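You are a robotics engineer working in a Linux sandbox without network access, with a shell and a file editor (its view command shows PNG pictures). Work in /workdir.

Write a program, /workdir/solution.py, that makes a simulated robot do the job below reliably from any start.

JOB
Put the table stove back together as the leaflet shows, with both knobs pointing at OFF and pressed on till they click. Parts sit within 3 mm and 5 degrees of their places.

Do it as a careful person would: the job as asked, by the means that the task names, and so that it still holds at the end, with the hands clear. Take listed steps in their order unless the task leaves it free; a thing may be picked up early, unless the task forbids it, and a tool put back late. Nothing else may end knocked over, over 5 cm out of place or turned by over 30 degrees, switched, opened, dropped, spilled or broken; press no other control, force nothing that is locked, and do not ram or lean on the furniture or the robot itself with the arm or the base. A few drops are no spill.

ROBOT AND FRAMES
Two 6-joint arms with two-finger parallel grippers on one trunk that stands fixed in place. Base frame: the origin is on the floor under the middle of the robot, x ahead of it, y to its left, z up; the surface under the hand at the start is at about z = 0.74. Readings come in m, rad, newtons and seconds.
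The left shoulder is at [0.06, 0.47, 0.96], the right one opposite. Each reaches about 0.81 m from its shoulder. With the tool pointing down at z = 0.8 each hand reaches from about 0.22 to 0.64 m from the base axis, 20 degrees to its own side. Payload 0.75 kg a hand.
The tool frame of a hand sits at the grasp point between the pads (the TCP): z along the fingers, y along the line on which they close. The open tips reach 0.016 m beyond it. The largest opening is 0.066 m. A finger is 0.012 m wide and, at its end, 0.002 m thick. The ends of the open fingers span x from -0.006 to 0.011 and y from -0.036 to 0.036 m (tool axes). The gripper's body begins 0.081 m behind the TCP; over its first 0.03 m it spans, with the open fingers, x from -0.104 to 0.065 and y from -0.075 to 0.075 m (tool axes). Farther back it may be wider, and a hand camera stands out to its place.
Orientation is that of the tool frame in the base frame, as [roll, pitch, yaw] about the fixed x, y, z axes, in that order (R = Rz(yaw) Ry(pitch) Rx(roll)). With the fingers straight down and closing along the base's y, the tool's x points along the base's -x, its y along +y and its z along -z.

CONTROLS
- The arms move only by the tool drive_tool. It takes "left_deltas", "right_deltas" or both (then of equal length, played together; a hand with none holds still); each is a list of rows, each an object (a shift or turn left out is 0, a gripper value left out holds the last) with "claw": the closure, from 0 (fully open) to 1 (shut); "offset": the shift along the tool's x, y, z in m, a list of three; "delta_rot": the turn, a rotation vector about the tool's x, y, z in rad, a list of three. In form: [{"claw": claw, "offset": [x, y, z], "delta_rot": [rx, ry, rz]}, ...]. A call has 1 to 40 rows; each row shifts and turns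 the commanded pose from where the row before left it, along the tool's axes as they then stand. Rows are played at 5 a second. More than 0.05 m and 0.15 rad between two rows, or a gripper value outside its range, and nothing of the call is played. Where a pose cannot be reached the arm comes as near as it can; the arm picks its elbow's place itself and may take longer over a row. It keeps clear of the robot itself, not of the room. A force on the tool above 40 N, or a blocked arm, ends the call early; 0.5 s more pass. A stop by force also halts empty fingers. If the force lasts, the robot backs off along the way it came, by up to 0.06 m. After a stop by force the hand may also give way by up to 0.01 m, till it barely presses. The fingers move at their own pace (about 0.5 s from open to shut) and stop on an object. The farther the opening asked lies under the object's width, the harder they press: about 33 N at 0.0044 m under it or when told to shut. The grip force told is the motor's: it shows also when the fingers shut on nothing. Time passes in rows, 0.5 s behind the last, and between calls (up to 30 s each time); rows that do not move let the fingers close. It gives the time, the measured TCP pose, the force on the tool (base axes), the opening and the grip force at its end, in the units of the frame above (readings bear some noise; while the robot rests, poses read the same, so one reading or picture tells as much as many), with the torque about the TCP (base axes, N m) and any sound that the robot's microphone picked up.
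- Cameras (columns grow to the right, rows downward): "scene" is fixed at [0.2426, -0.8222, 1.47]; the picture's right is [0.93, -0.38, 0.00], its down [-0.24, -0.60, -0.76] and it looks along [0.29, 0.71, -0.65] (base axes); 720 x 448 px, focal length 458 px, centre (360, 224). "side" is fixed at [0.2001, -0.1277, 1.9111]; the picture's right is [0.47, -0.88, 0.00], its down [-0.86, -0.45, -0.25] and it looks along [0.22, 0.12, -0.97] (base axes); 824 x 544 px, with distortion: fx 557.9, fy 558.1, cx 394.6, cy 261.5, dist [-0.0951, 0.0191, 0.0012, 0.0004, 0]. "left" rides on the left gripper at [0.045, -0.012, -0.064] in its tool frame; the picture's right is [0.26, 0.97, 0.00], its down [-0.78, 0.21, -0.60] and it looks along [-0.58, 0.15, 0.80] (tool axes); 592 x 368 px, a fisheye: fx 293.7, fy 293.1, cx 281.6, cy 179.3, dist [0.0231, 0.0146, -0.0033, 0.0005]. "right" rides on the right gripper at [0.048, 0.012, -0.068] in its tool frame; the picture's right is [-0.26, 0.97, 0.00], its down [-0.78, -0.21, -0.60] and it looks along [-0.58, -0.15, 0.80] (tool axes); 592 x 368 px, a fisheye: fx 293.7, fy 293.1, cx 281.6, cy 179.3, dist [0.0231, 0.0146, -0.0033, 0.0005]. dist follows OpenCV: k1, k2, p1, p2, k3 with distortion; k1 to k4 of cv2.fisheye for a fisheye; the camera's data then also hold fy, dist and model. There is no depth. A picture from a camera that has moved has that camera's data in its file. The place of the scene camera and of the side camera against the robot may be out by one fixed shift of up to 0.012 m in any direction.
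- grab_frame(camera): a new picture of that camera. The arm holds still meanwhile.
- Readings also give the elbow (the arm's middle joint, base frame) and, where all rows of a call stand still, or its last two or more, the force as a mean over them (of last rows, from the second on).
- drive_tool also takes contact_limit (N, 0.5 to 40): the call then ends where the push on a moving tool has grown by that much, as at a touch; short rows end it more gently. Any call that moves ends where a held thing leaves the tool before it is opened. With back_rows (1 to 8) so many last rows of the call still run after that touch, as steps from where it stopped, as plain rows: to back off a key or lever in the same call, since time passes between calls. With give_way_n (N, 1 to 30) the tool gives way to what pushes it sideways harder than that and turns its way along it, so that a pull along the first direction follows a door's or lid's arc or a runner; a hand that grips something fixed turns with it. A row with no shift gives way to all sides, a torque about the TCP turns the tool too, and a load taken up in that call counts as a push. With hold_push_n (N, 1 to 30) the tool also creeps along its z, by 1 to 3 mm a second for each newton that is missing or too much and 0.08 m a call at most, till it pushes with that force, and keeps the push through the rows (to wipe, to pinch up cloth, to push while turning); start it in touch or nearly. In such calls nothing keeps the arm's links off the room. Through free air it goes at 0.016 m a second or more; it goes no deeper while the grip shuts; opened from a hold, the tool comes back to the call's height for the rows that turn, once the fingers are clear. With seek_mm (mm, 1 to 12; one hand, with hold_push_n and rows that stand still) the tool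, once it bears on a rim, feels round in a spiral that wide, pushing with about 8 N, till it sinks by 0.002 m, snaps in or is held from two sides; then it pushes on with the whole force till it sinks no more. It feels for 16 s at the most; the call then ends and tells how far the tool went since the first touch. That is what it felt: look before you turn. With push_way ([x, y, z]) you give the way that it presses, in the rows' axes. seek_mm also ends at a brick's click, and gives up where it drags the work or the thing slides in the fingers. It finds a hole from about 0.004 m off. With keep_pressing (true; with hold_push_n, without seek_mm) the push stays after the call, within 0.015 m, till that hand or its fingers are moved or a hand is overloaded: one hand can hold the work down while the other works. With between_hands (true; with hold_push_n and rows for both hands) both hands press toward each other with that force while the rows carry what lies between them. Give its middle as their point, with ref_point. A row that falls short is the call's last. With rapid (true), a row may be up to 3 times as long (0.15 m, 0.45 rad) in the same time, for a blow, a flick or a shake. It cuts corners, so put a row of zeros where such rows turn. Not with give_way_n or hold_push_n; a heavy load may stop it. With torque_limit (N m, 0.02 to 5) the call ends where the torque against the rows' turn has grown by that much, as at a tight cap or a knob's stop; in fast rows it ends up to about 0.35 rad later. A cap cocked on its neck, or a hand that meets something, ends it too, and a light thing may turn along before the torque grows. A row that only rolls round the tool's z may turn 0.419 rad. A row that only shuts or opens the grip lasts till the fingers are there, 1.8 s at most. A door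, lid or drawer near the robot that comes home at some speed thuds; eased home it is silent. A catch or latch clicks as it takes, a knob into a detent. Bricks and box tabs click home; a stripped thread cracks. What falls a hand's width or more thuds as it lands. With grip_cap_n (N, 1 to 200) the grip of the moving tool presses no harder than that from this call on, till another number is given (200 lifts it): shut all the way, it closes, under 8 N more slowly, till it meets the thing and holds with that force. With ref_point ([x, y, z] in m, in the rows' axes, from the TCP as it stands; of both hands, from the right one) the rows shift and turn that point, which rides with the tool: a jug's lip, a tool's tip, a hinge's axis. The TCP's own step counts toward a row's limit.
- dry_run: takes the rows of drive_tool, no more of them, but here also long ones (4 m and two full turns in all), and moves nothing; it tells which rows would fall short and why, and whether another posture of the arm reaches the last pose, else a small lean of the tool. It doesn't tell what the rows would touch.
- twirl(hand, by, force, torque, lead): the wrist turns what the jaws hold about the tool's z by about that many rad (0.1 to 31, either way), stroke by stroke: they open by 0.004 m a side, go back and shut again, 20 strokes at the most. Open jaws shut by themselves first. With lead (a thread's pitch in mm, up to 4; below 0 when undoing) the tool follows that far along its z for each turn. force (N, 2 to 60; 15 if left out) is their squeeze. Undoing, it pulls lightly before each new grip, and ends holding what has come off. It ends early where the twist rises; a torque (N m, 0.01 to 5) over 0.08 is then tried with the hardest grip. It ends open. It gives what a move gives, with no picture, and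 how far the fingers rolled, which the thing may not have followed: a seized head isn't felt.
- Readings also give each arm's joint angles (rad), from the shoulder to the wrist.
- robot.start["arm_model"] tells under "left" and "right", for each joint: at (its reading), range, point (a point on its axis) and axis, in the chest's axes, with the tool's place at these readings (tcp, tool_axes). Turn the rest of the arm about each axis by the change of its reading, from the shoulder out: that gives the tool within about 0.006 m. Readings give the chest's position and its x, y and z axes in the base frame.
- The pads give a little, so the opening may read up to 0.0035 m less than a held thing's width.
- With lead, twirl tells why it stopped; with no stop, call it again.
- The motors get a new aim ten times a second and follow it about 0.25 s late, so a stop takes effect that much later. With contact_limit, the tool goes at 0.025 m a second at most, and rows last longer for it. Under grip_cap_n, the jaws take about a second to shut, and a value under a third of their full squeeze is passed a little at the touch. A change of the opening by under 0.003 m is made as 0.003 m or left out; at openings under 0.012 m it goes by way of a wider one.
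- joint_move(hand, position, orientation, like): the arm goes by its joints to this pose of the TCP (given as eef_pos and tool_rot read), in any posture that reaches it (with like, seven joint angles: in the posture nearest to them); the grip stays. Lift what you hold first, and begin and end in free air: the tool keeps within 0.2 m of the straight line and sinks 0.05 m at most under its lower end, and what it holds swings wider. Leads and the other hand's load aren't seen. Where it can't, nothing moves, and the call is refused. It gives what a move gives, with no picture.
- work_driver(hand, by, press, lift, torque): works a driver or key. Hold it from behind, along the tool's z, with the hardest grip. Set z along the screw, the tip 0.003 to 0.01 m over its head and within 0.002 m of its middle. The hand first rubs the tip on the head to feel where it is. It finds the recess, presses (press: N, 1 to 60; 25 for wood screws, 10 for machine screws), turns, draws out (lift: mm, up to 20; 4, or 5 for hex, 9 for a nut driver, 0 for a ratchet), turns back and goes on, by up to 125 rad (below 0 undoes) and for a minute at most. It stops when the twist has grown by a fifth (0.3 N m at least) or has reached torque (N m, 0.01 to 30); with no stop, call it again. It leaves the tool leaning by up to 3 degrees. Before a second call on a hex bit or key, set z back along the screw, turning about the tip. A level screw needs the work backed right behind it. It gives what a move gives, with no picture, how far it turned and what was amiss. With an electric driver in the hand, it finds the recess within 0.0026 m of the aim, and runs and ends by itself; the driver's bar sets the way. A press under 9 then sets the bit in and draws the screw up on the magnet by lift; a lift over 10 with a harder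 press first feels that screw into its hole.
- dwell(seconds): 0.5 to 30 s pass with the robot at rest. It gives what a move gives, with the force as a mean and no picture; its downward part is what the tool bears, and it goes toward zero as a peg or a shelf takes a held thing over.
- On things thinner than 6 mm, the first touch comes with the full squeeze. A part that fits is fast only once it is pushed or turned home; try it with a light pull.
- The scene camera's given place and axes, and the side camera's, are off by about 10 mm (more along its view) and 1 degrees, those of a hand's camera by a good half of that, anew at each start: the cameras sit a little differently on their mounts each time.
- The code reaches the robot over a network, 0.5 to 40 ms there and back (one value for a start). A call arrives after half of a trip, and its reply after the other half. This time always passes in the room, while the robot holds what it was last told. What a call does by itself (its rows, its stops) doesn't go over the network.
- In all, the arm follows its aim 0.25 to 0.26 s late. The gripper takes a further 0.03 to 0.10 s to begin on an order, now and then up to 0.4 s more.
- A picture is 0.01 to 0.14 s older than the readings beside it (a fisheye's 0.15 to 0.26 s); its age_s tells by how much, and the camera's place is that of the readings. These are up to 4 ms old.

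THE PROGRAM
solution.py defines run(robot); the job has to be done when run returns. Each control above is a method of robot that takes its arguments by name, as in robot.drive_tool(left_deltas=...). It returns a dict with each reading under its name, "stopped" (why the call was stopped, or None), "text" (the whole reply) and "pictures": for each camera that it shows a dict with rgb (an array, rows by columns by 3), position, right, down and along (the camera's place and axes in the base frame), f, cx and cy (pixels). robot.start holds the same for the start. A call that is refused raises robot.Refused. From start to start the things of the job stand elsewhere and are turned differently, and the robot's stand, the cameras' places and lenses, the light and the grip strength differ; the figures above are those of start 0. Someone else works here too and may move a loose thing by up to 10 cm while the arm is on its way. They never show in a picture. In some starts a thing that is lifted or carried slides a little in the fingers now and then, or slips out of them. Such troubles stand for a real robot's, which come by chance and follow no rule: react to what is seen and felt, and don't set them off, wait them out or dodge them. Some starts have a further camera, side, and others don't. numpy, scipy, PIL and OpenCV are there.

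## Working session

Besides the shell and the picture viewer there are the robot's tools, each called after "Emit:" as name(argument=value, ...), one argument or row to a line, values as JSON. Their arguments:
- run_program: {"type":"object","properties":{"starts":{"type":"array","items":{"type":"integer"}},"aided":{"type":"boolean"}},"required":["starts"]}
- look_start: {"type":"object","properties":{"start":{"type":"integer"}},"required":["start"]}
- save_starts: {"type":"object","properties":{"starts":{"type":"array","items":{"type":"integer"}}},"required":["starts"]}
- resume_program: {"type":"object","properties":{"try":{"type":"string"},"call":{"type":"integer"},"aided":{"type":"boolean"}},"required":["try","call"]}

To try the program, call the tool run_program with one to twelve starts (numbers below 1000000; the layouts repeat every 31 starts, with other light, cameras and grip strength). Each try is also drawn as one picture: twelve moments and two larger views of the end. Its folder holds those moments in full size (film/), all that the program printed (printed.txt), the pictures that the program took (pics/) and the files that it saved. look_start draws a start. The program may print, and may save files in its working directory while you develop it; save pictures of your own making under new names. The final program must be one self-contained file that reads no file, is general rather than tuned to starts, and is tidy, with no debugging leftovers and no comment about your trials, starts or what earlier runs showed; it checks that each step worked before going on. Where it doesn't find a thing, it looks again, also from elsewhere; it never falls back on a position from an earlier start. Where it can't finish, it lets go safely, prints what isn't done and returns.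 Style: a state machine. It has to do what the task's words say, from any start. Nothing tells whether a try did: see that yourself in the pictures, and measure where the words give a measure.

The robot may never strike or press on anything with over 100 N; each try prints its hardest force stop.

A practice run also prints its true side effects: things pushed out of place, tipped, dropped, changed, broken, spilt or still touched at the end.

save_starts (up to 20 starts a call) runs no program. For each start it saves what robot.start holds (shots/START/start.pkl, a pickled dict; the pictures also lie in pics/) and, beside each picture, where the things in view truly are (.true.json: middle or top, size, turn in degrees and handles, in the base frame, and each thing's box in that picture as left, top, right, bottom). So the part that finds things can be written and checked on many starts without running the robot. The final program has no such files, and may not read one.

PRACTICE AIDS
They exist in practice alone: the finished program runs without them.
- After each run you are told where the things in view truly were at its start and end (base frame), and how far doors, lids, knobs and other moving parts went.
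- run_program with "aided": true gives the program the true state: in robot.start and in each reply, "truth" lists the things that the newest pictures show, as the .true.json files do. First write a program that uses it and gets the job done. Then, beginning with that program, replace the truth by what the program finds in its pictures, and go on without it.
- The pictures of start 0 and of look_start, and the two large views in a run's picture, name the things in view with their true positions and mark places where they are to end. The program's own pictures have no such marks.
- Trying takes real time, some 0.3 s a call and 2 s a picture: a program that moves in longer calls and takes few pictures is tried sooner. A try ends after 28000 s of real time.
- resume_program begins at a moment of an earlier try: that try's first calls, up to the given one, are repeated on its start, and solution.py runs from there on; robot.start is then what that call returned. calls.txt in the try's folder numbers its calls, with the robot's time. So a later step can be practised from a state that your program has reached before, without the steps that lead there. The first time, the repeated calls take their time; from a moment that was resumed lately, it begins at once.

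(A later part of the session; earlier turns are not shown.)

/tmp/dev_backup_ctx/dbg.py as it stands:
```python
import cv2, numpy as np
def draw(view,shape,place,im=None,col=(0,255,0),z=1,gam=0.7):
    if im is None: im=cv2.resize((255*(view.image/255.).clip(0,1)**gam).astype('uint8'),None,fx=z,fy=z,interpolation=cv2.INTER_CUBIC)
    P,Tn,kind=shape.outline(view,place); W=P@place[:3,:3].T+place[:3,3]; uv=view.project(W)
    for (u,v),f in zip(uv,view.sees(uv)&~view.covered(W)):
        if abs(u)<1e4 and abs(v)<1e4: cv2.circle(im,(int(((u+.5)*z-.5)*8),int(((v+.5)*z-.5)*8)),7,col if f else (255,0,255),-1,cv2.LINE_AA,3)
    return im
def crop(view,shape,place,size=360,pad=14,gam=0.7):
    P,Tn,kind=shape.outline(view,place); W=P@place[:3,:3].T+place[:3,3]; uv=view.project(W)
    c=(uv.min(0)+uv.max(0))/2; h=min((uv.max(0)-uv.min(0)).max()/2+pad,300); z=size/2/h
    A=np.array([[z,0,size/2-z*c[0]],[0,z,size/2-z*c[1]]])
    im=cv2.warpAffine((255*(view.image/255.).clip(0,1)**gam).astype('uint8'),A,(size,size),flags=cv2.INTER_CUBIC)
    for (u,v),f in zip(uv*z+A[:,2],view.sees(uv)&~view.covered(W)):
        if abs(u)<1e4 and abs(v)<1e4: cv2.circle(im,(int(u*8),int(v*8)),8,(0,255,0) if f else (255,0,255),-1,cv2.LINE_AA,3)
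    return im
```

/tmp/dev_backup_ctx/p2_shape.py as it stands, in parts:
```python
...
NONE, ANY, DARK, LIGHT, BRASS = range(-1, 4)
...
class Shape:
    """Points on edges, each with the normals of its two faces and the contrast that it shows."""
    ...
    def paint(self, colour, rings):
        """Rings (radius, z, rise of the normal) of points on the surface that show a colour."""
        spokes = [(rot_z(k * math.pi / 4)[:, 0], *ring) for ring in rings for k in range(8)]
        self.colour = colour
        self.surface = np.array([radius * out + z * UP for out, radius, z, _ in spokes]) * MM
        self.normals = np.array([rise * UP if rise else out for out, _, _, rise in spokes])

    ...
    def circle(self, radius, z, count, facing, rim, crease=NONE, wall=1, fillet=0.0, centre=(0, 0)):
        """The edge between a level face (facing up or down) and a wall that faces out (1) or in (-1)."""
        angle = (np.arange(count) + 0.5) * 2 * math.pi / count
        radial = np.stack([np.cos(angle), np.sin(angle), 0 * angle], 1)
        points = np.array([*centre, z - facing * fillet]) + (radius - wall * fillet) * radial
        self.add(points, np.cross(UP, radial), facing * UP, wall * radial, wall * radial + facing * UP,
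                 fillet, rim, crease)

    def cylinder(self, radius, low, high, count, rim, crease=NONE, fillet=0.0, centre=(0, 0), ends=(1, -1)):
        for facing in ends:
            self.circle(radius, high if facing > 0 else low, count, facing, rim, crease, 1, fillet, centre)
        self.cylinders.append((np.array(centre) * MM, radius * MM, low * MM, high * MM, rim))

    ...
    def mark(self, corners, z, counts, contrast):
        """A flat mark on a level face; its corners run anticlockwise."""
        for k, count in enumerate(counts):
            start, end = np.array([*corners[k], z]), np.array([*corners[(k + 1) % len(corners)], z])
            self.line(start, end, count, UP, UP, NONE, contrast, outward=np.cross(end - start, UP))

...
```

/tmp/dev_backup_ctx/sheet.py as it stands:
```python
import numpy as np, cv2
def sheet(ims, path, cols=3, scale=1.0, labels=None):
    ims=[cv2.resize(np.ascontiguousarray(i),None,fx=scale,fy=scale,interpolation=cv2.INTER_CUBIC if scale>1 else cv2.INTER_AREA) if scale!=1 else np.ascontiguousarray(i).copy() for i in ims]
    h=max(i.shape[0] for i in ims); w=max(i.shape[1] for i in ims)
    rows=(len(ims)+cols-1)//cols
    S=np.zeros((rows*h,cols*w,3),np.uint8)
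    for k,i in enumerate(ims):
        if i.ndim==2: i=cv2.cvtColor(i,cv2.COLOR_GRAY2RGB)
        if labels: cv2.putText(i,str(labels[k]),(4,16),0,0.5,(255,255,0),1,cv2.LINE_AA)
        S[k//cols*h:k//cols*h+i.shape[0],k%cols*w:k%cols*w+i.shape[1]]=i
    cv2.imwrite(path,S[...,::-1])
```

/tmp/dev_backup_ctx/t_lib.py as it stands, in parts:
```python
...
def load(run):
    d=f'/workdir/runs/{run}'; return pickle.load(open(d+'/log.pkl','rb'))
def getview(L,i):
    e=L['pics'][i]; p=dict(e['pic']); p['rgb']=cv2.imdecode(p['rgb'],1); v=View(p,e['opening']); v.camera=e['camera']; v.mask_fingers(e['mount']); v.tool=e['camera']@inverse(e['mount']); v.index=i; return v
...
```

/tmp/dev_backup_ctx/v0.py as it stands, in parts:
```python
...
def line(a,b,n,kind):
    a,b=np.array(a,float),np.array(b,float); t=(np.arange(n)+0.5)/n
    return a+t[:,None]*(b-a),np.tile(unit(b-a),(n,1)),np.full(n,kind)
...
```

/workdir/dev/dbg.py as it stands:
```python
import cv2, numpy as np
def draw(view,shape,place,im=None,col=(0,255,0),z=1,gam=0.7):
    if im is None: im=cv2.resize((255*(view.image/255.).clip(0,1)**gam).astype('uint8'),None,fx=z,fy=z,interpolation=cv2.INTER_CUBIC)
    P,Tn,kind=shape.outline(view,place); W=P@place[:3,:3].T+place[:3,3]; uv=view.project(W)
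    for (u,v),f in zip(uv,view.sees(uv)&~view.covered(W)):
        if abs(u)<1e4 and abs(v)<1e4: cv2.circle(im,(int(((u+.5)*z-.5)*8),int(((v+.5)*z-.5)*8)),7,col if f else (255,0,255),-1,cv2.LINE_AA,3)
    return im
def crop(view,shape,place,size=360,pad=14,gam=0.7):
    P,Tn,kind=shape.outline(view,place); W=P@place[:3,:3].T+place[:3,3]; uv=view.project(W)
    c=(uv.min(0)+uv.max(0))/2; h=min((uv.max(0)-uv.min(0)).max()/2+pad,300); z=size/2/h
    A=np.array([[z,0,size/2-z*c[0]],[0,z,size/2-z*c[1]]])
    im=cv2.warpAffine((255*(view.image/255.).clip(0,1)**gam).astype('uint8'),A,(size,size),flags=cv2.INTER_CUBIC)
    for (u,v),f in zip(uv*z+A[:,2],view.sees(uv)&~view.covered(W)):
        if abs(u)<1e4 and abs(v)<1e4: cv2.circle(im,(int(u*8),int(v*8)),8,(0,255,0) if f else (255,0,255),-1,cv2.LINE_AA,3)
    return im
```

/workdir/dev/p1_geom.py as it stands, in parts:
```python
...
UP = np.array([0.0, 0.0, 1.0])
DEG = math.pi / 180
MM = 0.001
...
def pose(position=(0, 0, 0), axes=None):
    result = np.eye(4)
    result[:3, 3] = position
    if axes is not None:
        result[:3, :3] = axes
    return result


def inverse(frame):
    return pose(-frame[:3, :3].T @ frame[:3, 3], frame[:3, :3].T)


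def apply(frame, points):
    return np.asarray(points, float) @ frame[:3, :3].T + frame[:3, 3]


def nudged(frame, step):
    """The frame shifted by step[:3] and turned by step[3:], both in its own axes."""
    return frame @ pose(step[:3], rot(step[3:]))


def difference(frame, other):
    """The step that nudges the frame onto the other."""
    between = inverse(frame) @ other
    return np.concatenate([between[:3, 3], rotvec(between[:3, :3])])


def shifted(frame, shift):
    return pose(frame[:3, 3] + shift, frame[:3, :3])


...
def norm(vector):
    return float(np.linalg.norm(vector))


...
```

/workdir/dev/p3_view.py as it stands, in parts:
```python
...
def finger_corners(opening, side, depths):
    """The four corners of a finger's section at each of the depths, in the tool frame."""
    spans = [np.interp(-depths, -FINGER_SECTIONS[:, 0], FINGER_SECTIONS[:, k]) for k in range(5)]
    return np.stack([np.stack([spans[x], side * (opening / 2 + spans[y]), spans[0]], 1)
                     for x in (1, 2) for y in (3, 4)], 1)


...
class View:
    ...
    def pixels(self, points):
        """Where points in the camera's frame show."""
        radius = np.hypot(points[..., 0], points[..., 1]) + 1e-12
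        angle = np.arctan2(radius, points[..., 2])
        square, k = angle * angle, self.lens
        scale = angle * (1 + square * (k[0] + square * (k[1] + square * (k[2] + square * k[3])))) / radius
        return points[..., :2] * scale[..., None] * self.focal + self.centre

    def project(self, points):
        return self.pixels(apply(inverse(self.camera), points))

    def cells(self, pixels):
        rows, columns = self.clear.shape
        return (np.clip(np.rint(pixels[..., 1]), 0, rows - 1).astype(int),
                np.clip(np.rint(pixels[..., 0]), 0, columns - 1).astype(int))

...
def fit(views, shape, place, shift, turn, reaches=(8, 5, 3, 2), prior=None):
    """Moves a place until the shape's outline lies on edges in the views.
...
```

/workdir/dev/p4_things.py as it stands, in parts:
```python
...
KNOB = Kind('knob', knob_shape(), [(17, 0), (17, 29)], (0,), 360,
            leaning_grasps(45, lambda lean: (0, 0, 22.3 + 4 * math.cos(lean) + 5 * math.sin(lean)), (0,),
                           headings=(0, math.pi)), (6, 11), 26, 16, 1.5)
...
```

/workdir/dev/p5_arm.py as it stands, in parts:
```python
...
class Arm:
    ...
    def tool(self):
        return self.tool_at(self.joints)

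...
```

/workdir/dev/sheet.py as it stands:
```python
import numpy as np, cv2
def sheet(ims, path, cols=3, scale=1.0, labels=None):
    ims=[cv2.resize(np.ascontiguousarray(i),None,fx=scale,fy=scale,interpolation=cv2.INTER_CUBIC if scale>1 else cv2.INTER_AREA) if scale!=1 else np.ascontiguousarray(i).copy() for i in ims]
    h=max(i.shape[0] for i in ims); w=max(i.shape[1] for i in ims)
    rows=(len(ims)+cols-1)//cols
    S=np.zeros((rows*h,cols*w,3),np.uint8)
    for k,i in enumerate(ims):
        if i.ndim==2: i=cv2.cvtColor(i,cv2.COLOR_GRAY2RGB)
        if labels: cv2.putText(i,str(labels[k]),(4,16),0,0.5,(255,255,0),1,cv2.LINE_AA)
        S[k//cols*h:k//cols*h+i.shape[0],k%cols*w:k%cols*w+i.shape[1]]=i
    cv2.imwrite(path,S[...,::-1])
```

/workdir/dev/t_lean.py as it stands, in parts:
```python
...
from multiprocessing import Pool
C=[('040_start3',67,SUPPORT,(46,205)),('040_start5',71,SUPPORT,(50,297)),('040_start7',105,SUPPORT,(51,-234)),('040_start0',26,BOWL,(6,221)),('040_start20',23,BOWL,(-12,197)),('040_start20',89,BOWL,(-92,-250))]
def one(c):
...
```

View /tmp/a.png

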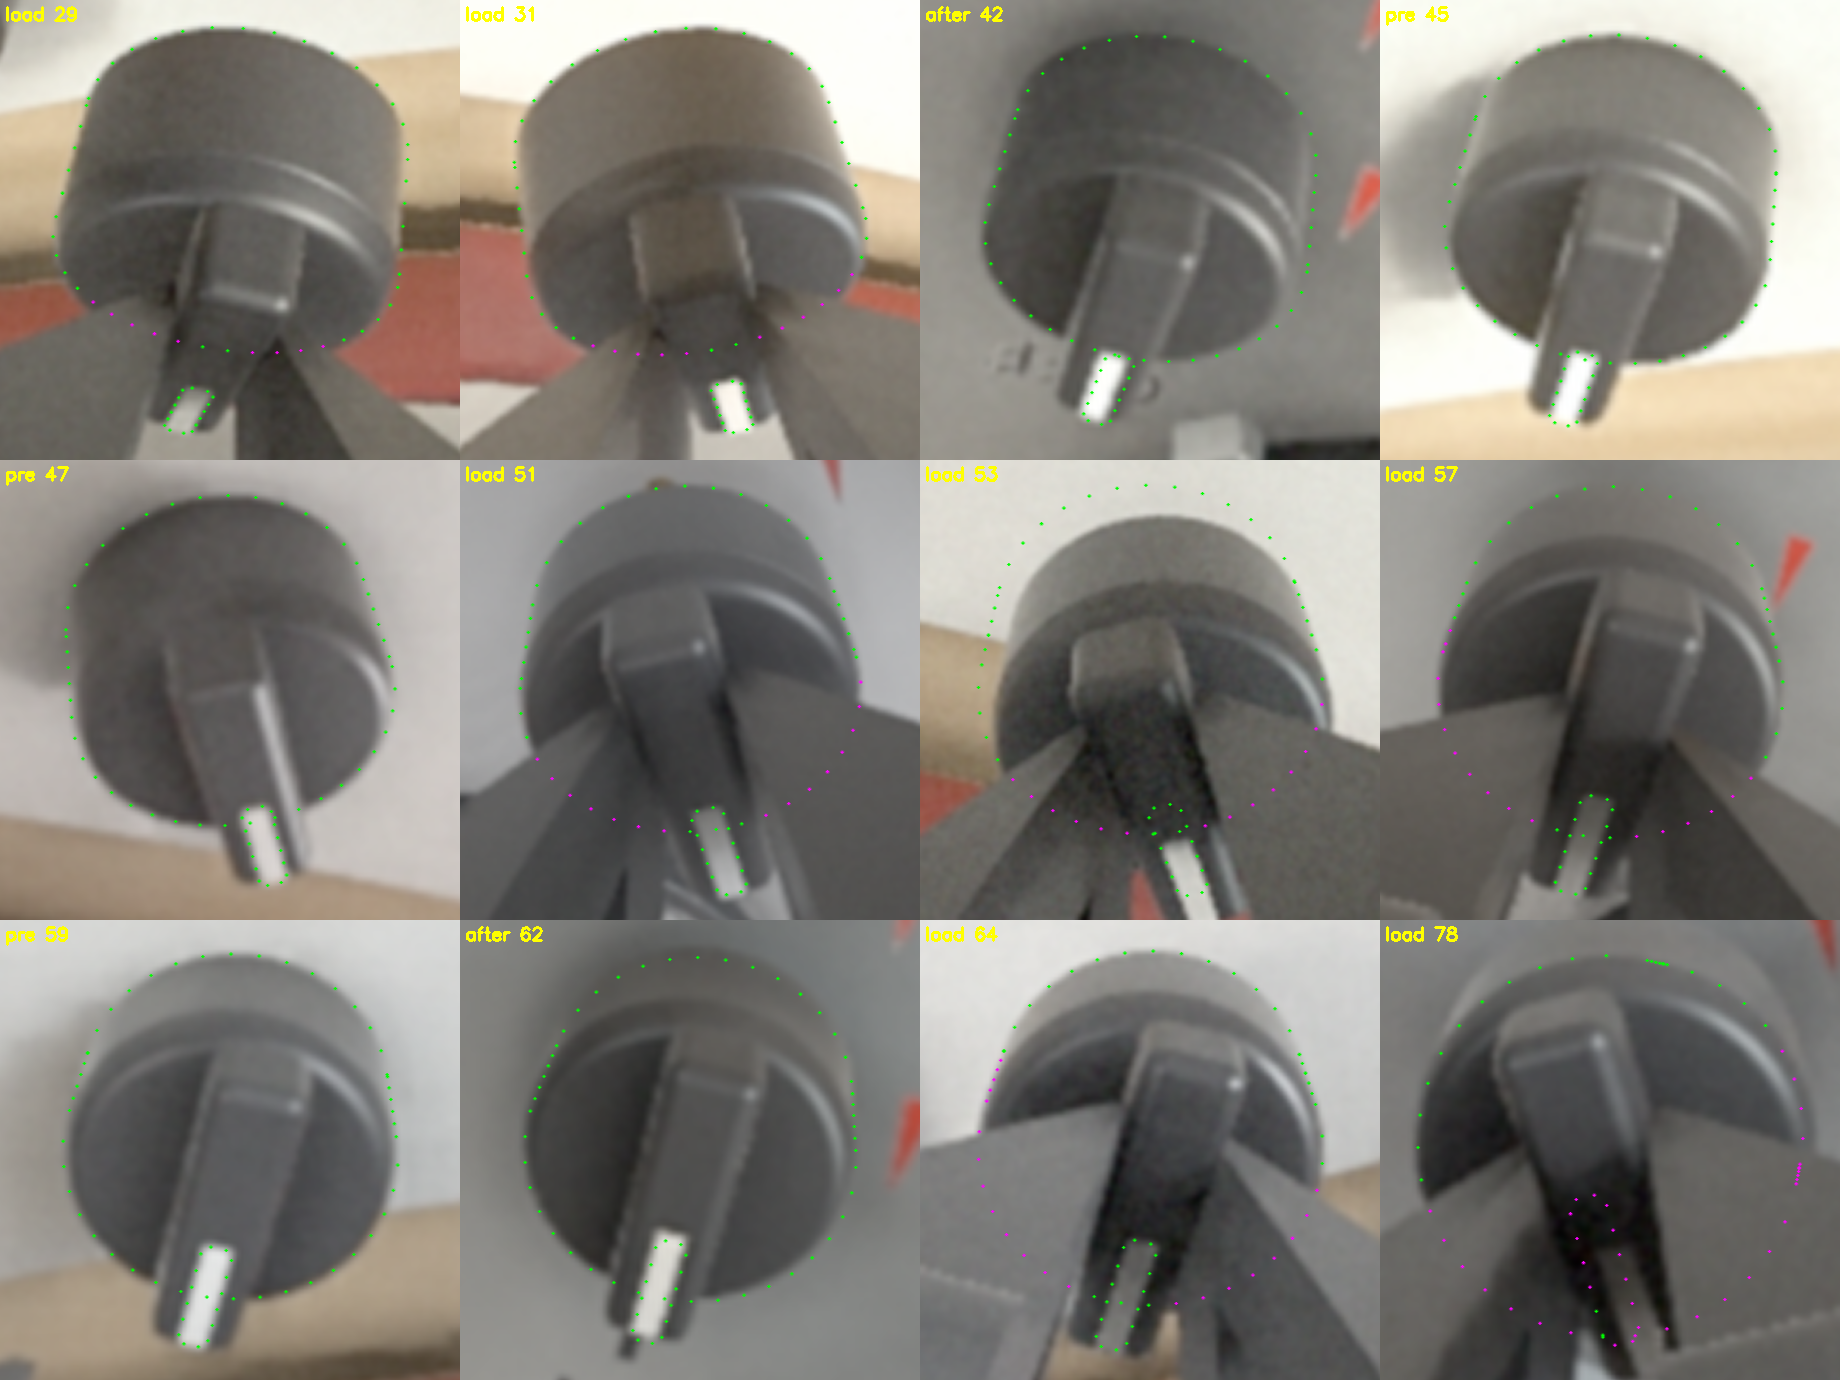

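```bash
cd /workdir/dev; export OMP_NUM_THREADS=1; cat > t_k4.py <<'EOF'
from t_lib import *
S=pickle.load(open('/tmp/knobs.pkl','rb'))
def V(s): return getview({'pics':{0:s['e']}},0)
def elev(s):
    e=apply(inverse(s['place']),s['e']['camera'][:3,3]); return math.atan2(e[2]-.02,math.hypot(*e[:2]))/DEG
G=[s for s in S if s['tilt']<2 and s['tag']=='load' and abs(apply(s['true'],KNOB.middle)-apply(s['place'],KNOB.middle)).max()<0.0017]
print(len(G), np.histogram([elev(s) for s in S if s['tag']=='load'],range(20,95,5))[0])
def samp(v,place,P):
    g=np.log(v.image.mean(-1)+10); u=v.project(apply(place,P*MM)).astype(np.float32); return cv2.remap(g,u,None,cv2.INTER_LINEAR)
rows=[]
for lo,hi in ((20,45),(45,55),(55,62),(62,90)):
    A=[s for s in G if lo<=elev(s)<hi]; W=[];T=[];E=[];D=[]
    for s in A:
        v=V(s); e=apply(inverse(s['place']),v.camera[:3,3]); 
        if e[0]>0: continue
        m=1 if s['e']['arm']=='left' else -1
        a=np.radians(np.linspace(90,270,181))[None,:]*m; z=np.arange(-3,26,.2)[:,None]
        W.append(samp(v,s['place'],np.stack(np.broadcast_arrays(17*np.cos(a),17*np.sin(a),z),-1)))
        x=np.arange(-22,22,.2)[:,None]; y=np.arange(-12,12,.2)[None,:]*m
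        T.append(samp(v,s['place'],np.stack(np.broadcast_arrays(x,y,29.),-1)))
    print(lo,hi,len(W))
    def nrm(X):
        X=np.array(X); g=np.diff(X,axis=1)[:,:,:-1]; h=np.diff(X,axis=2)[:,:-1]
        f=lambda a:np.clip(a,0,255).astype('uint8')
        return [f(128+150*(X.mean(0)-X.mean()))[:-1,:-1],f(128+3000*np.median(g,0)),f(3000*np.median(abs(h),0))]
    w=np.hstack(nrm(W)); t=np.hstack(nrm(T)); w=np.pad(w,((0,t.shape[0]-w.shape[0]),(0,0)))
    rows.append(np.hstack([w,t]))
    g=np.median(np.diff(np.array(W)[:,:,40:140].mean(2),axis=1),0); zz=np.arange(-3,26,.2)[:-1]+.1; k=(zz>12)&(zz<22); print(' wall step z',zz[k][g[k].argmin()],g[k].min()*100)
    g=np.median(np.diff(np.array(T)[:,:,50:70].mean(2),axis=1),0); xx=np.arange(-22,22,.2)[:-1]+.1
    for a,b in ((-18,-11),(-1,6),(11,18)):
        k=(xx>a)&(xx<b); print(f'  top x min {xx[k][g[k].argmin()]:.1f} {g[k].min()*100:.1f} max {xx[k][g[k].argmax()]:.1f} {g[k].max()*100:.1f}')
cv2.imwrite('/tmp/a.png',cv2.resize(np.vstack(rows),None,fx=1.8,fy=1.6))
EOF
python t_k4.py
```

```text
159 [ 2  7 13  7 15 58 73 22 43  5  0  1  0  0]
20 45 27
 wall step z 16.10000000000002 -2.853179
  top x min -14.3 -2.8 max -12.9 0.1
  top x min 0.5 -0.1 max 2.3 8.8
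  top x min 15.3 -5.8 max 12.9 0.8
45 55 90
 wall step z 16.500000000000018 -2.268815
  top x min -14.1 -6.1 max -15.1 1.8
  top x min -0.9 -0.1 max 2.7 7.8
  top x min 15.5 -6.4 max 11.1 1.0
55 62 23
 wall step z 16.500000000000018 -2.5191069
  top x min -13.9 -9.9 max -14.7 3.6
  top x min -0.1 -0.9 max 2.5 14.1
  top x min 17.9 -0.4 max 14.9 3.9
62 90 19
 wall step z 15.900000000000018 -2.3693562
  top x min -15.9 -9.9 max -14.7 5.1
  top x min -0.7 -1.6 max 2.5 15.7
  top x min 17.5 -0.2 max 15.3 11.5
```

View /tmp/a.png

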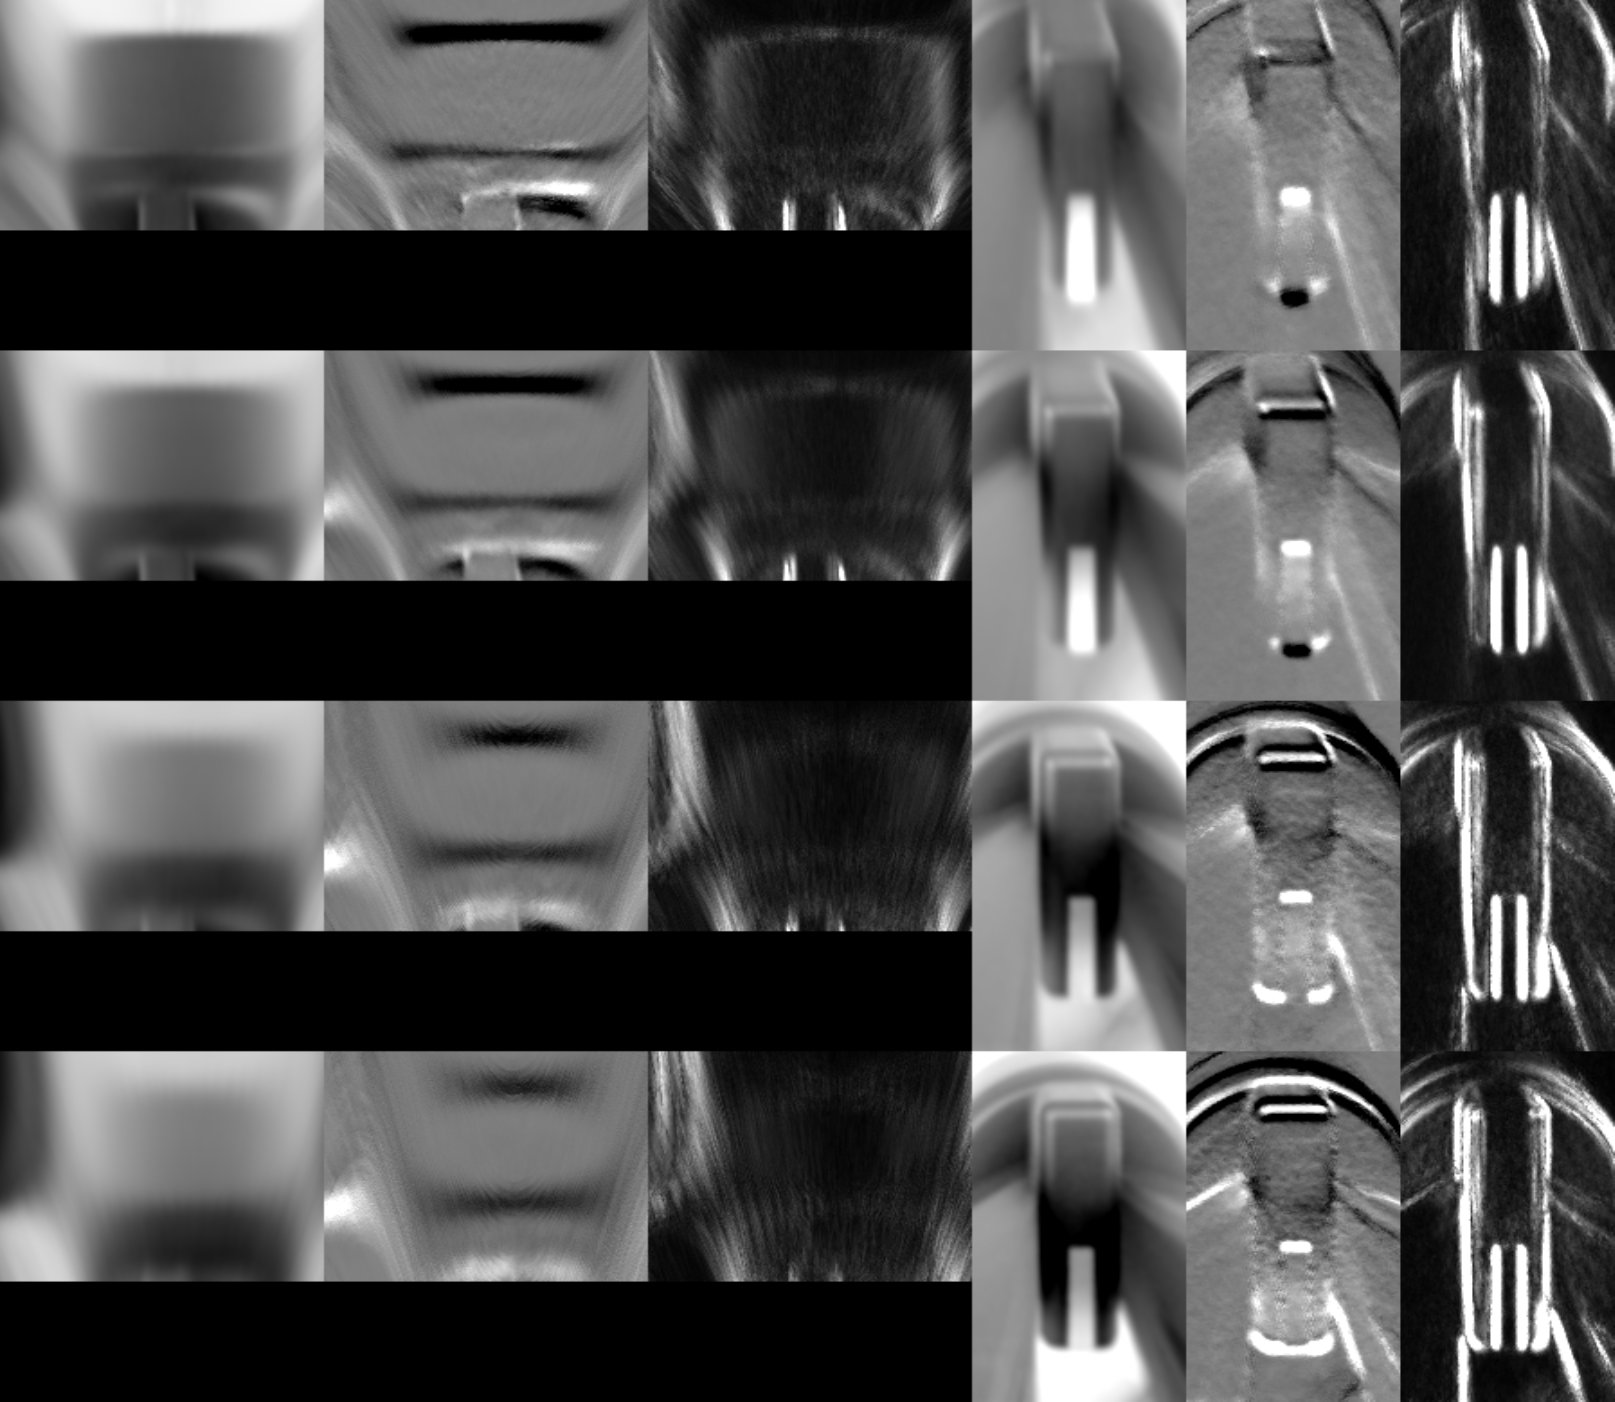

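```bash
cd /workdir/dev; export OMP_NUM_THREADS=1; cat > t_k5.py <<'EOF'
from t_lib import *
import copy
S=pickle.load(open('/tmp/knobs.pkl','rb'))
def V(s): return getview({'pics':{0:s['e']}},0)
def elev(s):
    e=apply(inverse(s['place']),s['e']['camera'][:3,3]); return math.atan2(e[2]-.02,math.hypot(*e[:2]))/DEG
def shape2(step=1,bar=1,ends=1,disc=0,h=18,far=1,zs=16.3,xb=14.0,mark=(2.5,15.0),rd=14.2):
    shape = Shape()
    shape.cylinder(17, 0, h, 36, DARK, fillet=1.5)
    if step: shape.circle(17, zs, 36, 1, NONE, DARK)
    if disc: shape.circle(rd, 20, 30, 1, NONE, DARK)
    shape.mark([(mark[0], -1.5), (mark[1], -1.5), (mark[1], 1.5), (mark[0], 1.5)], 29, (6, 3, 6, 3), LIGHT)
    for e in (1,-1):
        if bar: shape.line((e*xb,-3,29),(e*xb,3,29),5,UP,(e,0,0),NONE,DARK)
        if far: shape.line((e*15.3,-3.5,29),(e*15.3,3.5,29),4,UP,(e,0,0),DARK,NONE,fillet=1)
        for s in (1,-1):
            if ends: shape.line((e*15,s*4,22),(e*15,s*4,28),4,(e,0,0),(e,0,0),NONE,LIGHT,outward=(0,s,0))
    shape.paint(DARK, [(12, 18, 1), (17, 9, 0)])
    return shape
def remask(v,mount,d):
    mask = np.zeros(v.clear.shape, np.uint8)
    for side in (1, -1):
        corners = finger_corners(v.opening, side, np.arange(0.016, -0.0661, -0.002))
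        corners = np.rint(v.pixels(apply(inverse(mount), corners))).astype(np.int32)
        for k in range(len(corners) - 1): cv2.fillConvexPoly(mask, cv2.convexHull(corners[k:k + 2].reshape(-1, 2)), 1)
    v.clear = v.field & (cv2.dilate(mask, np.ones((d, d), np.uint8)) == 0)
def inhand(view,shape,expected,tool,asides=(0,),pen=10,shift=0.0013,turn=0.015,slides=(0,3,6,10)):
    best,most=None,-9
    for slide,aside in itertools.product(slides,asides):
        start=shifted(expected,-slide*MM*UP+aside*MM*tool[:3,0])
        found=fit([view],shape,start,shift,turn,(7,5,3,2))
        step=difference(expected@pose(KNOB.middle),found.place@pose(KNOB.middle))
        worth=found.score-pen*norm(step[:3])-.25*norm(step[3:5])
        if worth>most: best,most=found,worth
    return best
A=[s for s in S if s['tag']=='load' and s['tilt']<2]
rng=np.random.default_rng(0)
for s in A:
    s['v']=V(s); T=s['true']; 
    e=apply(inverse(T),s['v'].tool[:3,3]); 
    s['exp']=nudged(T,np.array([rng.normal(0,1.8),rng.normal(0,.3),rng.normal(0,1.3)+(5 if rng.random()<.25 else 0),0,0,0])*MM+[0,0,0,*rng.normal(0,.01,3)])
def ev(name,shape,d=7,**k):
    E=[];Q=[]
    for s in A:
        v=s['v']; remask(v,s['e']['mount'],d); f=inhand(v,shape,s['exp'],v.tool,**k); s['f']=f
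        p=f.place if f.quality>.5 else s['exp']
        E.append(difference(s['true']@pose([0,0,.007]),p@pose([0,0,.007]))[:3]*1000); Q.append(f.quality)
    E=np.array(E); m=np.median(E,0); R=E-m
    print(f'{name:28s} med {m} mad {1.48*np.median(abs(R),0)} x>2.5 {(abs(R[:,0])>2.5).sum()} z>2.5 {(abs(R[:,2])>2.5).sum()} z>4 {(abs(R[:,2])>4).sum()} q {np.mean(Q):.2f} low {(np.array(Q)<.5).sum()} /{len(A)}',flush=True); return E
if __name__=='__main__':
    ev('old',KNOB.shape); ev('old asides',KNOB.shape,asides=(0,-4,4)); ev('old asides d3',KNOB.shape,3,asides=(0,-4,4))
    ev('new',shape2(),asides=(0,-4,4)); ev('new d3',shape2(),3,asides=(0,-4,4)); ev('new disc',shape2(disc=1),asides=(0,-4,4))
    ev('new noends',shape2(ends=0),asides=(0,-4,4)); ev('new nofar',shape2(far=0),asides=(0,-4,4))
EOF
time python t_k5.py
```

```text
old                          med [-0.3 -0.2 -0.6] mad [0.7 0.5 1. ] x>2.5 5 z>2.5 14 z>4 7 q 0.85 low 2 /228
old asides                   med [-0.5 -0.2 -0.5] mad [0.7 0.5 1. ] x>2.5 3 z>2.5 12 z>4 4 q 0.86 low 0 /228
old asides d3                med [-0.5 -0.2 -0.4] mad [0.6 0.5 0.9] x>2.5 4 z>2.5 10 z>4 5 q 0.86 low 0 /228
new                          med [-0.6 -0.2 -0.2] mad [0.5 0.5 0.7] x>2.5 2 z>2.5 3 z>4 2 q 0.79 low 0 /228
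new d3                       med [-0.6 -0.2 -0.2] mad [0.5 0.5 0.7] x>2.5 2 z>2.5 4 z>4 2 q 0.79 low 0 /228
new disc                     med [-0.5 -0.2 -0.3] mad [0.6 0.5 0.7] x>2.5 2 z>2.5 7 z>4 1 q 0.70 low 0 /228
new noends                   med [-0.5 -0.2 -0.3] mad [0.6 0.5 0.7] x>2.5 3 z>2.5 3 z>4 0 q 0.84 low 0 /228
new nofar                    med [-0.6 -0.2 -0.3] mad [0.6 0.5 0.7] x>2.5 3 z>2.5 3 z>4 2 q 0.80 low 0 /228
real	1m35.129s
user	1m31.966s
sys	0m1.137s
```

```bash
cd /workdir/dev; export OMP_NUM_THREADS=1; cat > t_k6.py <<'EOF'
from t_k5 import *
k=dict(asides=(0,-4,4))
ev('noends nofar',shape2(ends=0,far=0),**k)
ev('noends h17',shape2(ends=0,h=17),**k)
ev('noends h19',shape2(ends=0,h=19),**k)
ev('noends zs16.8',shape2(ends=0,zs=16.8),**k)
ev('noends pen5',shape2(ends=0),pen=5,**k)
ev('noends pen20',shape2(ends=0),pen=20,**k)
ev('noends shift2',shape2(ends=0),shift=.002,**k)
sh=shape2(ends=0); E=ev('noends',sh,**k); R=E-np.median(E,0); ims=[]
for j in np.argsort(-np.linalg.norm(R,axis=1))[:8]:
    s=A[j]; im=crop(s['v'],sh,s['f'].place,460,8,.55); cv2.putText(im,f"{s['run']} {s['i']} {R[j]} q{s['f'].quality:.2f}",(5,20),0,.55,(255,255,0),2); ims.append(im)
cv2.imwrite('/tmp/a.png',np.vstack([np.hstack(ims[i:i+4]) for i in range(0,len(ims),4)])[...,::-1])
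EOF
time python t_k6.py
```

```text
noends nofar                 med [-0.5 -0.2 -0.3] mad [0.6 0.5 0.8] x>2.5 3 z>2.5 4 z>4 1 q 0.85 low 0 /228
noends h17                   med [-0.6 -0.2 -0.1] mad [0.6 0.5 0.7] x>2.5 0 z>2.5 4 z>4 1 q 0.83 low 0 /228
noends h19                   med [-0.4 -0.2 -0.5] mad [0.6 0.5 0.7] x>2.5 2 z>2.5 3 z>4 0 q 0.83 low 0 /228
noends zs16.8                med [-0.6 -0.2 -0.3] mad [0.6 0.5 0.7] x>2.5 1 z>2.5 5 z>4 0 q 0.79 low 0 /228
noends pen5                  med [-0.5 -0.2 -0.3] mad [0.6 0.5 0.7] x>2.5 3 z>2.5 4 z>4 2 q 0.84 low 0 /228
noends pen20                 med [-0.6 -0.1 -0.3] mad [0.5 0.5 0.7] x>2.5 2 z>2.5 2 z>4 0 q 0.84 low 0 /228
noends shift2                med [-0.5 -0.2 -0.3] mad [0.6 0.5 0.7] x>2.5 2 z>2.5 5 z>4 0 q 0.84 low 0 /228
noends                       med [-0.5 -0.2 -0.3] mad [0.6 0.5 0.7] x>2.5 3 z>2.5 3 z>4 0 q 0.84 low 0 /228
real	1m41.754s
user	1m38.265s
sys	0m1.139s
```

View /tmp/a.png

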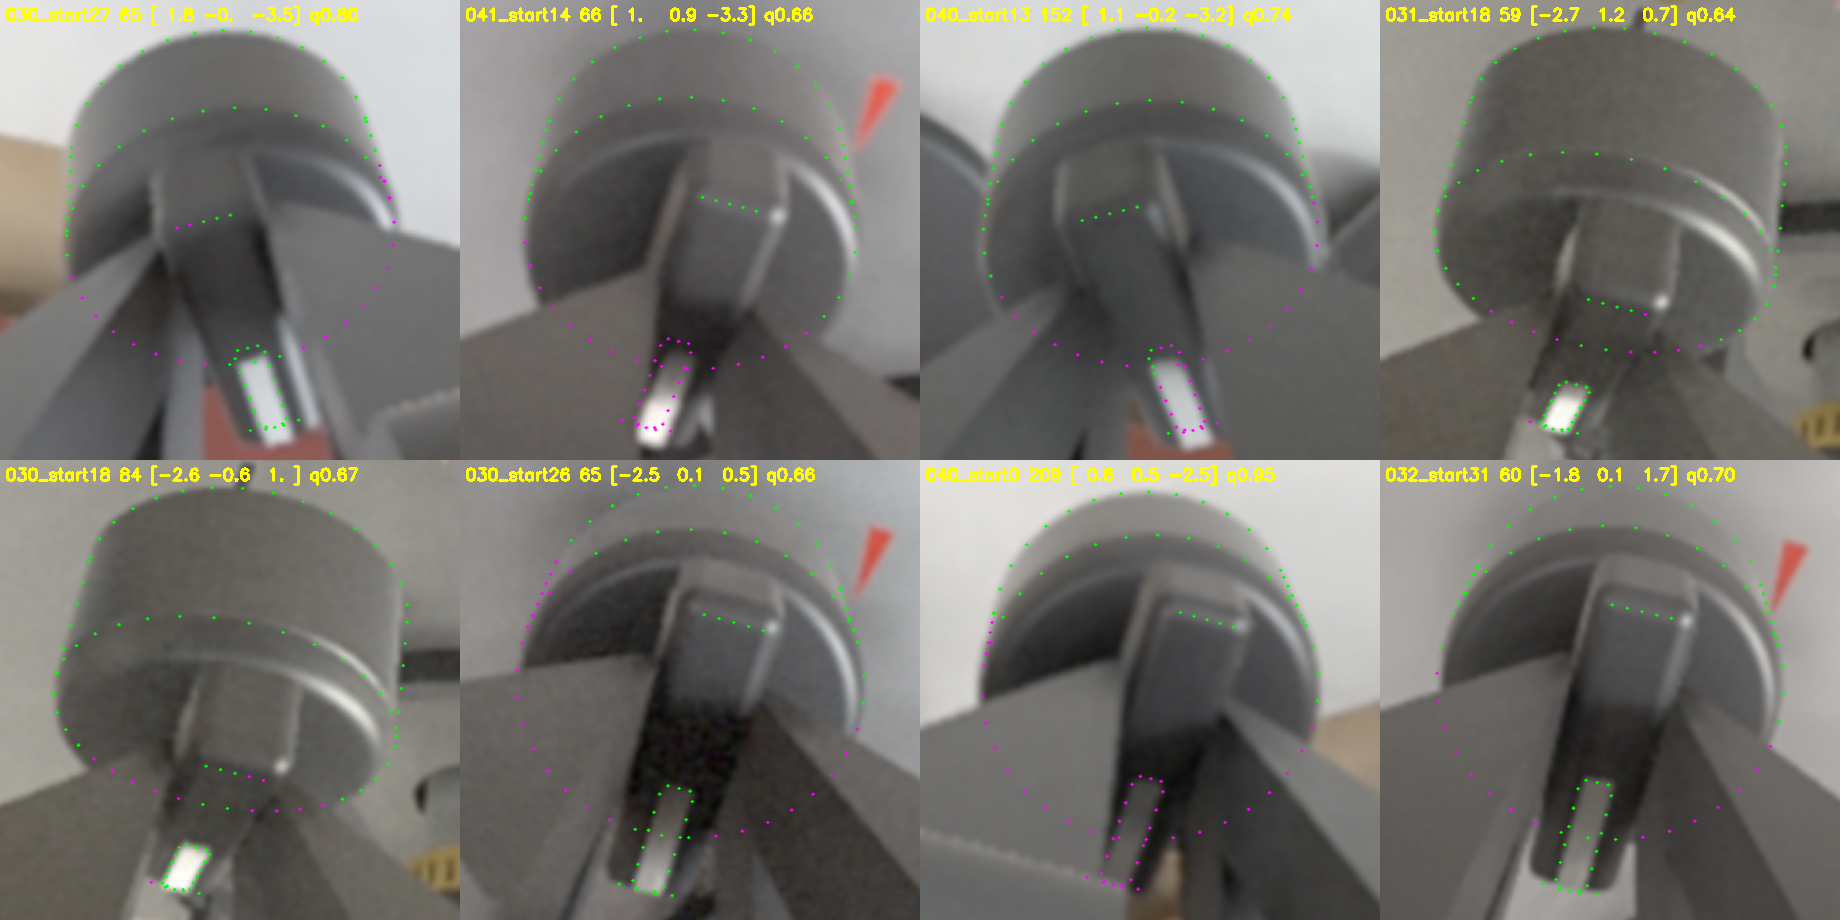

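```bash
cd /workdir/dev; export OMP_NUM_THREADS=1; cat > t_k7.py <<'EOF'
from t_k5 import *
def cy(s): return abs(s['e']['mount'][1,3])
B=sorted(A,key=cy); ims=[]
print([round(cy(s)*1000,1) for s in B[::20]])
pick=[s for s in A if (s['run'],s['i']) in (('041_start14',66),('040_start13',152),('040_start0',209))]+[B[-1],B[-12],B[-40]]
for s in pick:
    v=s['v']; remask(v,s['e']['mount'],1); z=2.2
    im=cv2.resize((255*(v.image/255.).clip(0,1)**.5).astype('uint8'),None,fx=z,fy=z,interpolation=cv2.INTER_CUBIC)
    cs,_=cv2.findContours(cv2.resize(v.clear.astype('uint8'),None,fx=z,fy=z,interpolation=cv2.INTER_NEAREST),cv2.RETR_LIST,cv2.CHAIN_APPROX_NONE)
    for c in cs:
        for p in c[::6,0]: cv2.circle(im,tuple(map(int,p)),1,(0,255,0),-1)
    im=im[60:760,330:950].copy(); cv2.putText(im,f"{s['run']} {s['e']['mount'][:3,3]*1000}",(5,20),0,.6,(255,255,0),2); ims.append(im)
cv2.imwrite('/tmp/a.png',np.vstack([np.hstack(ims[i:i+3]) for i in range(0,len(ims),3)])[...,::-1])
EOF
python t_k7.py
```

```text
[np.float64(4.2), np.float64(7.9), np.float64(9.7), np.float64(10.9), np.float64(11.7), np.float64(12.4), np.float64(12.7), np.float64(13.9), np.float64(14.3), np.float64(14.6), np.float64(17.3), np.float64(20.7)]
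```

View /tmp/a.png

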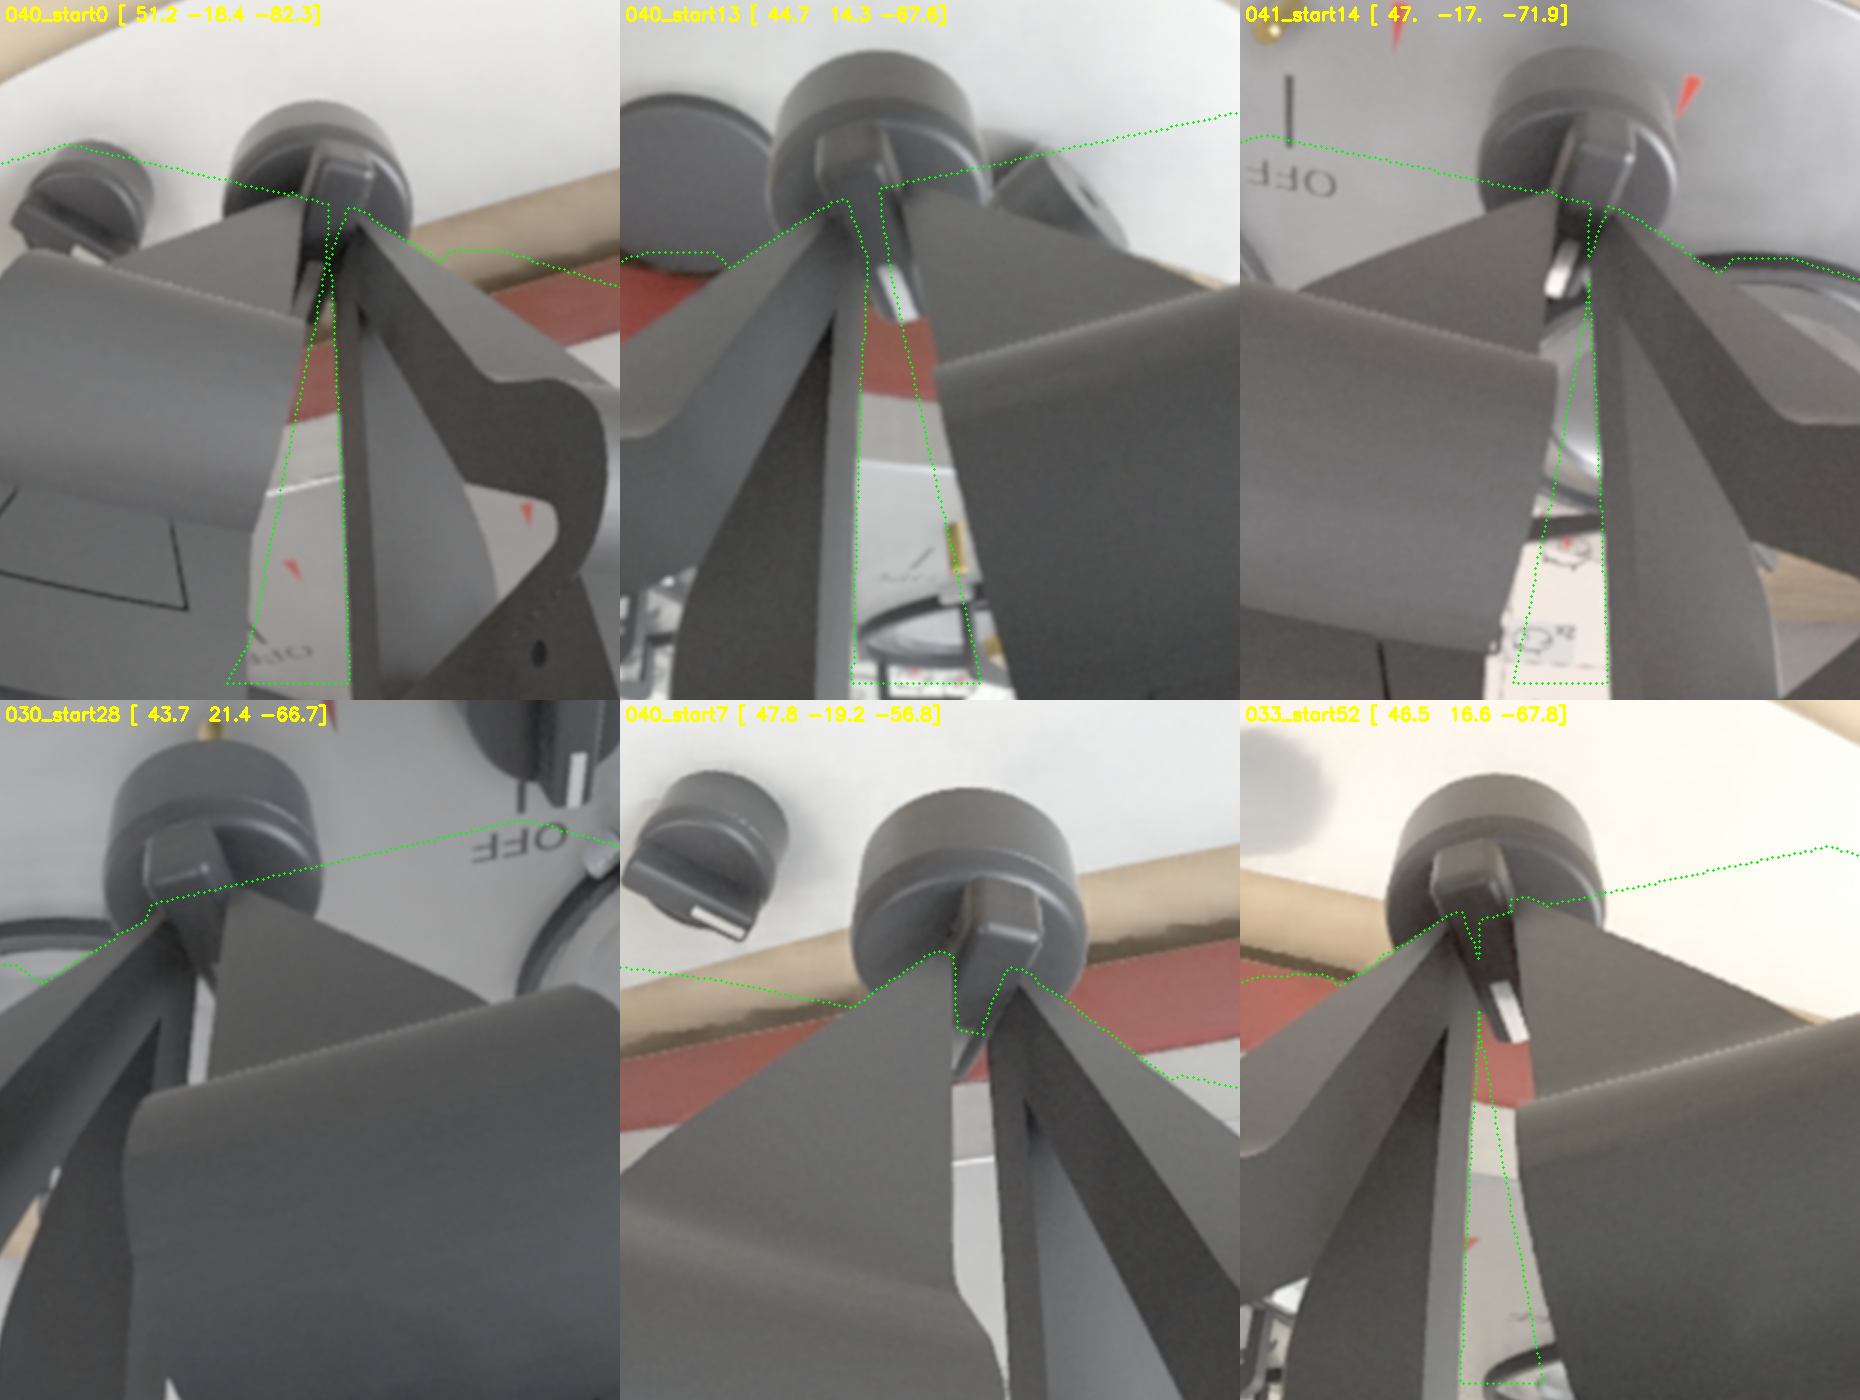

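```bash
cd /workdir/dev; export OMP_NUM_THREADS=1; cat > t_carve.py <<'EOF'
from t_lib import *
xs=np.arange(-35,45,1.);ys=np.arange(-2,56,1.);zs=np.arange(16,-68,-2.)
P=np.stack(np.meshgrid(zs,ys,xs,indexing='ij'),-1)[...,::-1]*MM
runs=sorted(glob.glob('/workdir/runs/0[34][0-9]*/log.pkl')); per=[]
for d in runs:
    L=pickle.load(open(d,'rb'))
    for arm in ('left','right'):
        for lo,hi in ((.003,.009),(.02,.034),(.06,.07)):
            idx=[i for i,e in enumerate(L['pics']) if e['arm']==arm and lo<e['opening']<hi and i>14]
            if not idx: continue
            o=np.median([L['pics'][i]['opening'] for i in idx]); idx=[i for i in idx if abs(L['pics'][i]['opening']-o)<.0005][:6]
            if not idx: continue
            vs=[getview(L,i) for i in idx]; v=vs[0]; m=L['pics'][idx[0]]['mount']
            free=np.zeros(v.field.shape,bool)
            for w in vs:
                b=w.image.mean(-1); r,bl=w.image[...,0],w.image[...,2]
                free|=(b>0.8*np.percentile(b[w.field],90))&(b>130)|((r-bl)/(r+bl+1)>.25)&(b>50)
            free=cv2.erode(free.astype('uint8'),np.ones((3,3),'uint8'))>0
            for side in (1,-1):
                Q=P.copy(); Q[...,1]=side*(Q[...,1]+o/2)
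                c=v.cells(v.pixels(apply(inverse(m),Q))); per.append((free&v.field)[c])
C=np.sum(per,0); print(len(per)); pickle.dump((xs,ys,zs,C,len(per)),open('/tmp/carve.pkl','wb'))
ims=[]
for k,z in enumerate(zs):
    if k%2: continue
    im=cv2.resize(np.clip(C[k]*255/(0.05*len(per)),0,255).astype('uint8'),None,fx=4,fy=4,interpolation=cv2.INTER_NEAREST); im=cv2.cvtColor(im,8)
    c=finger_corners(0,1,np.array([z*MM]))[0]/MM
    cv2.rectangle(im,(int((c[0,0]+35.5)*4),int((c[0,1]+2.5)*4)),(int((c[3,0]+35.5)*4),int((c[3,1]+2.5)*4)),(0,255,0),1); cv2.putText(im,f'{z:.0f}',(3,220),0,.6,(0,0,255),2); ims.append(im)
while len(ims)%6: ims.append(0*ims[0])
cv2.imwrite('/tmp/a.png',np.vstack([np.hstack(ims[i:i+6]) for i in range(0,len(ims),6)]))
EOF
time python t_carve.py
```

```text
706
real	0m37.779s
user	0m34.188s
sys	0m1.806s
```

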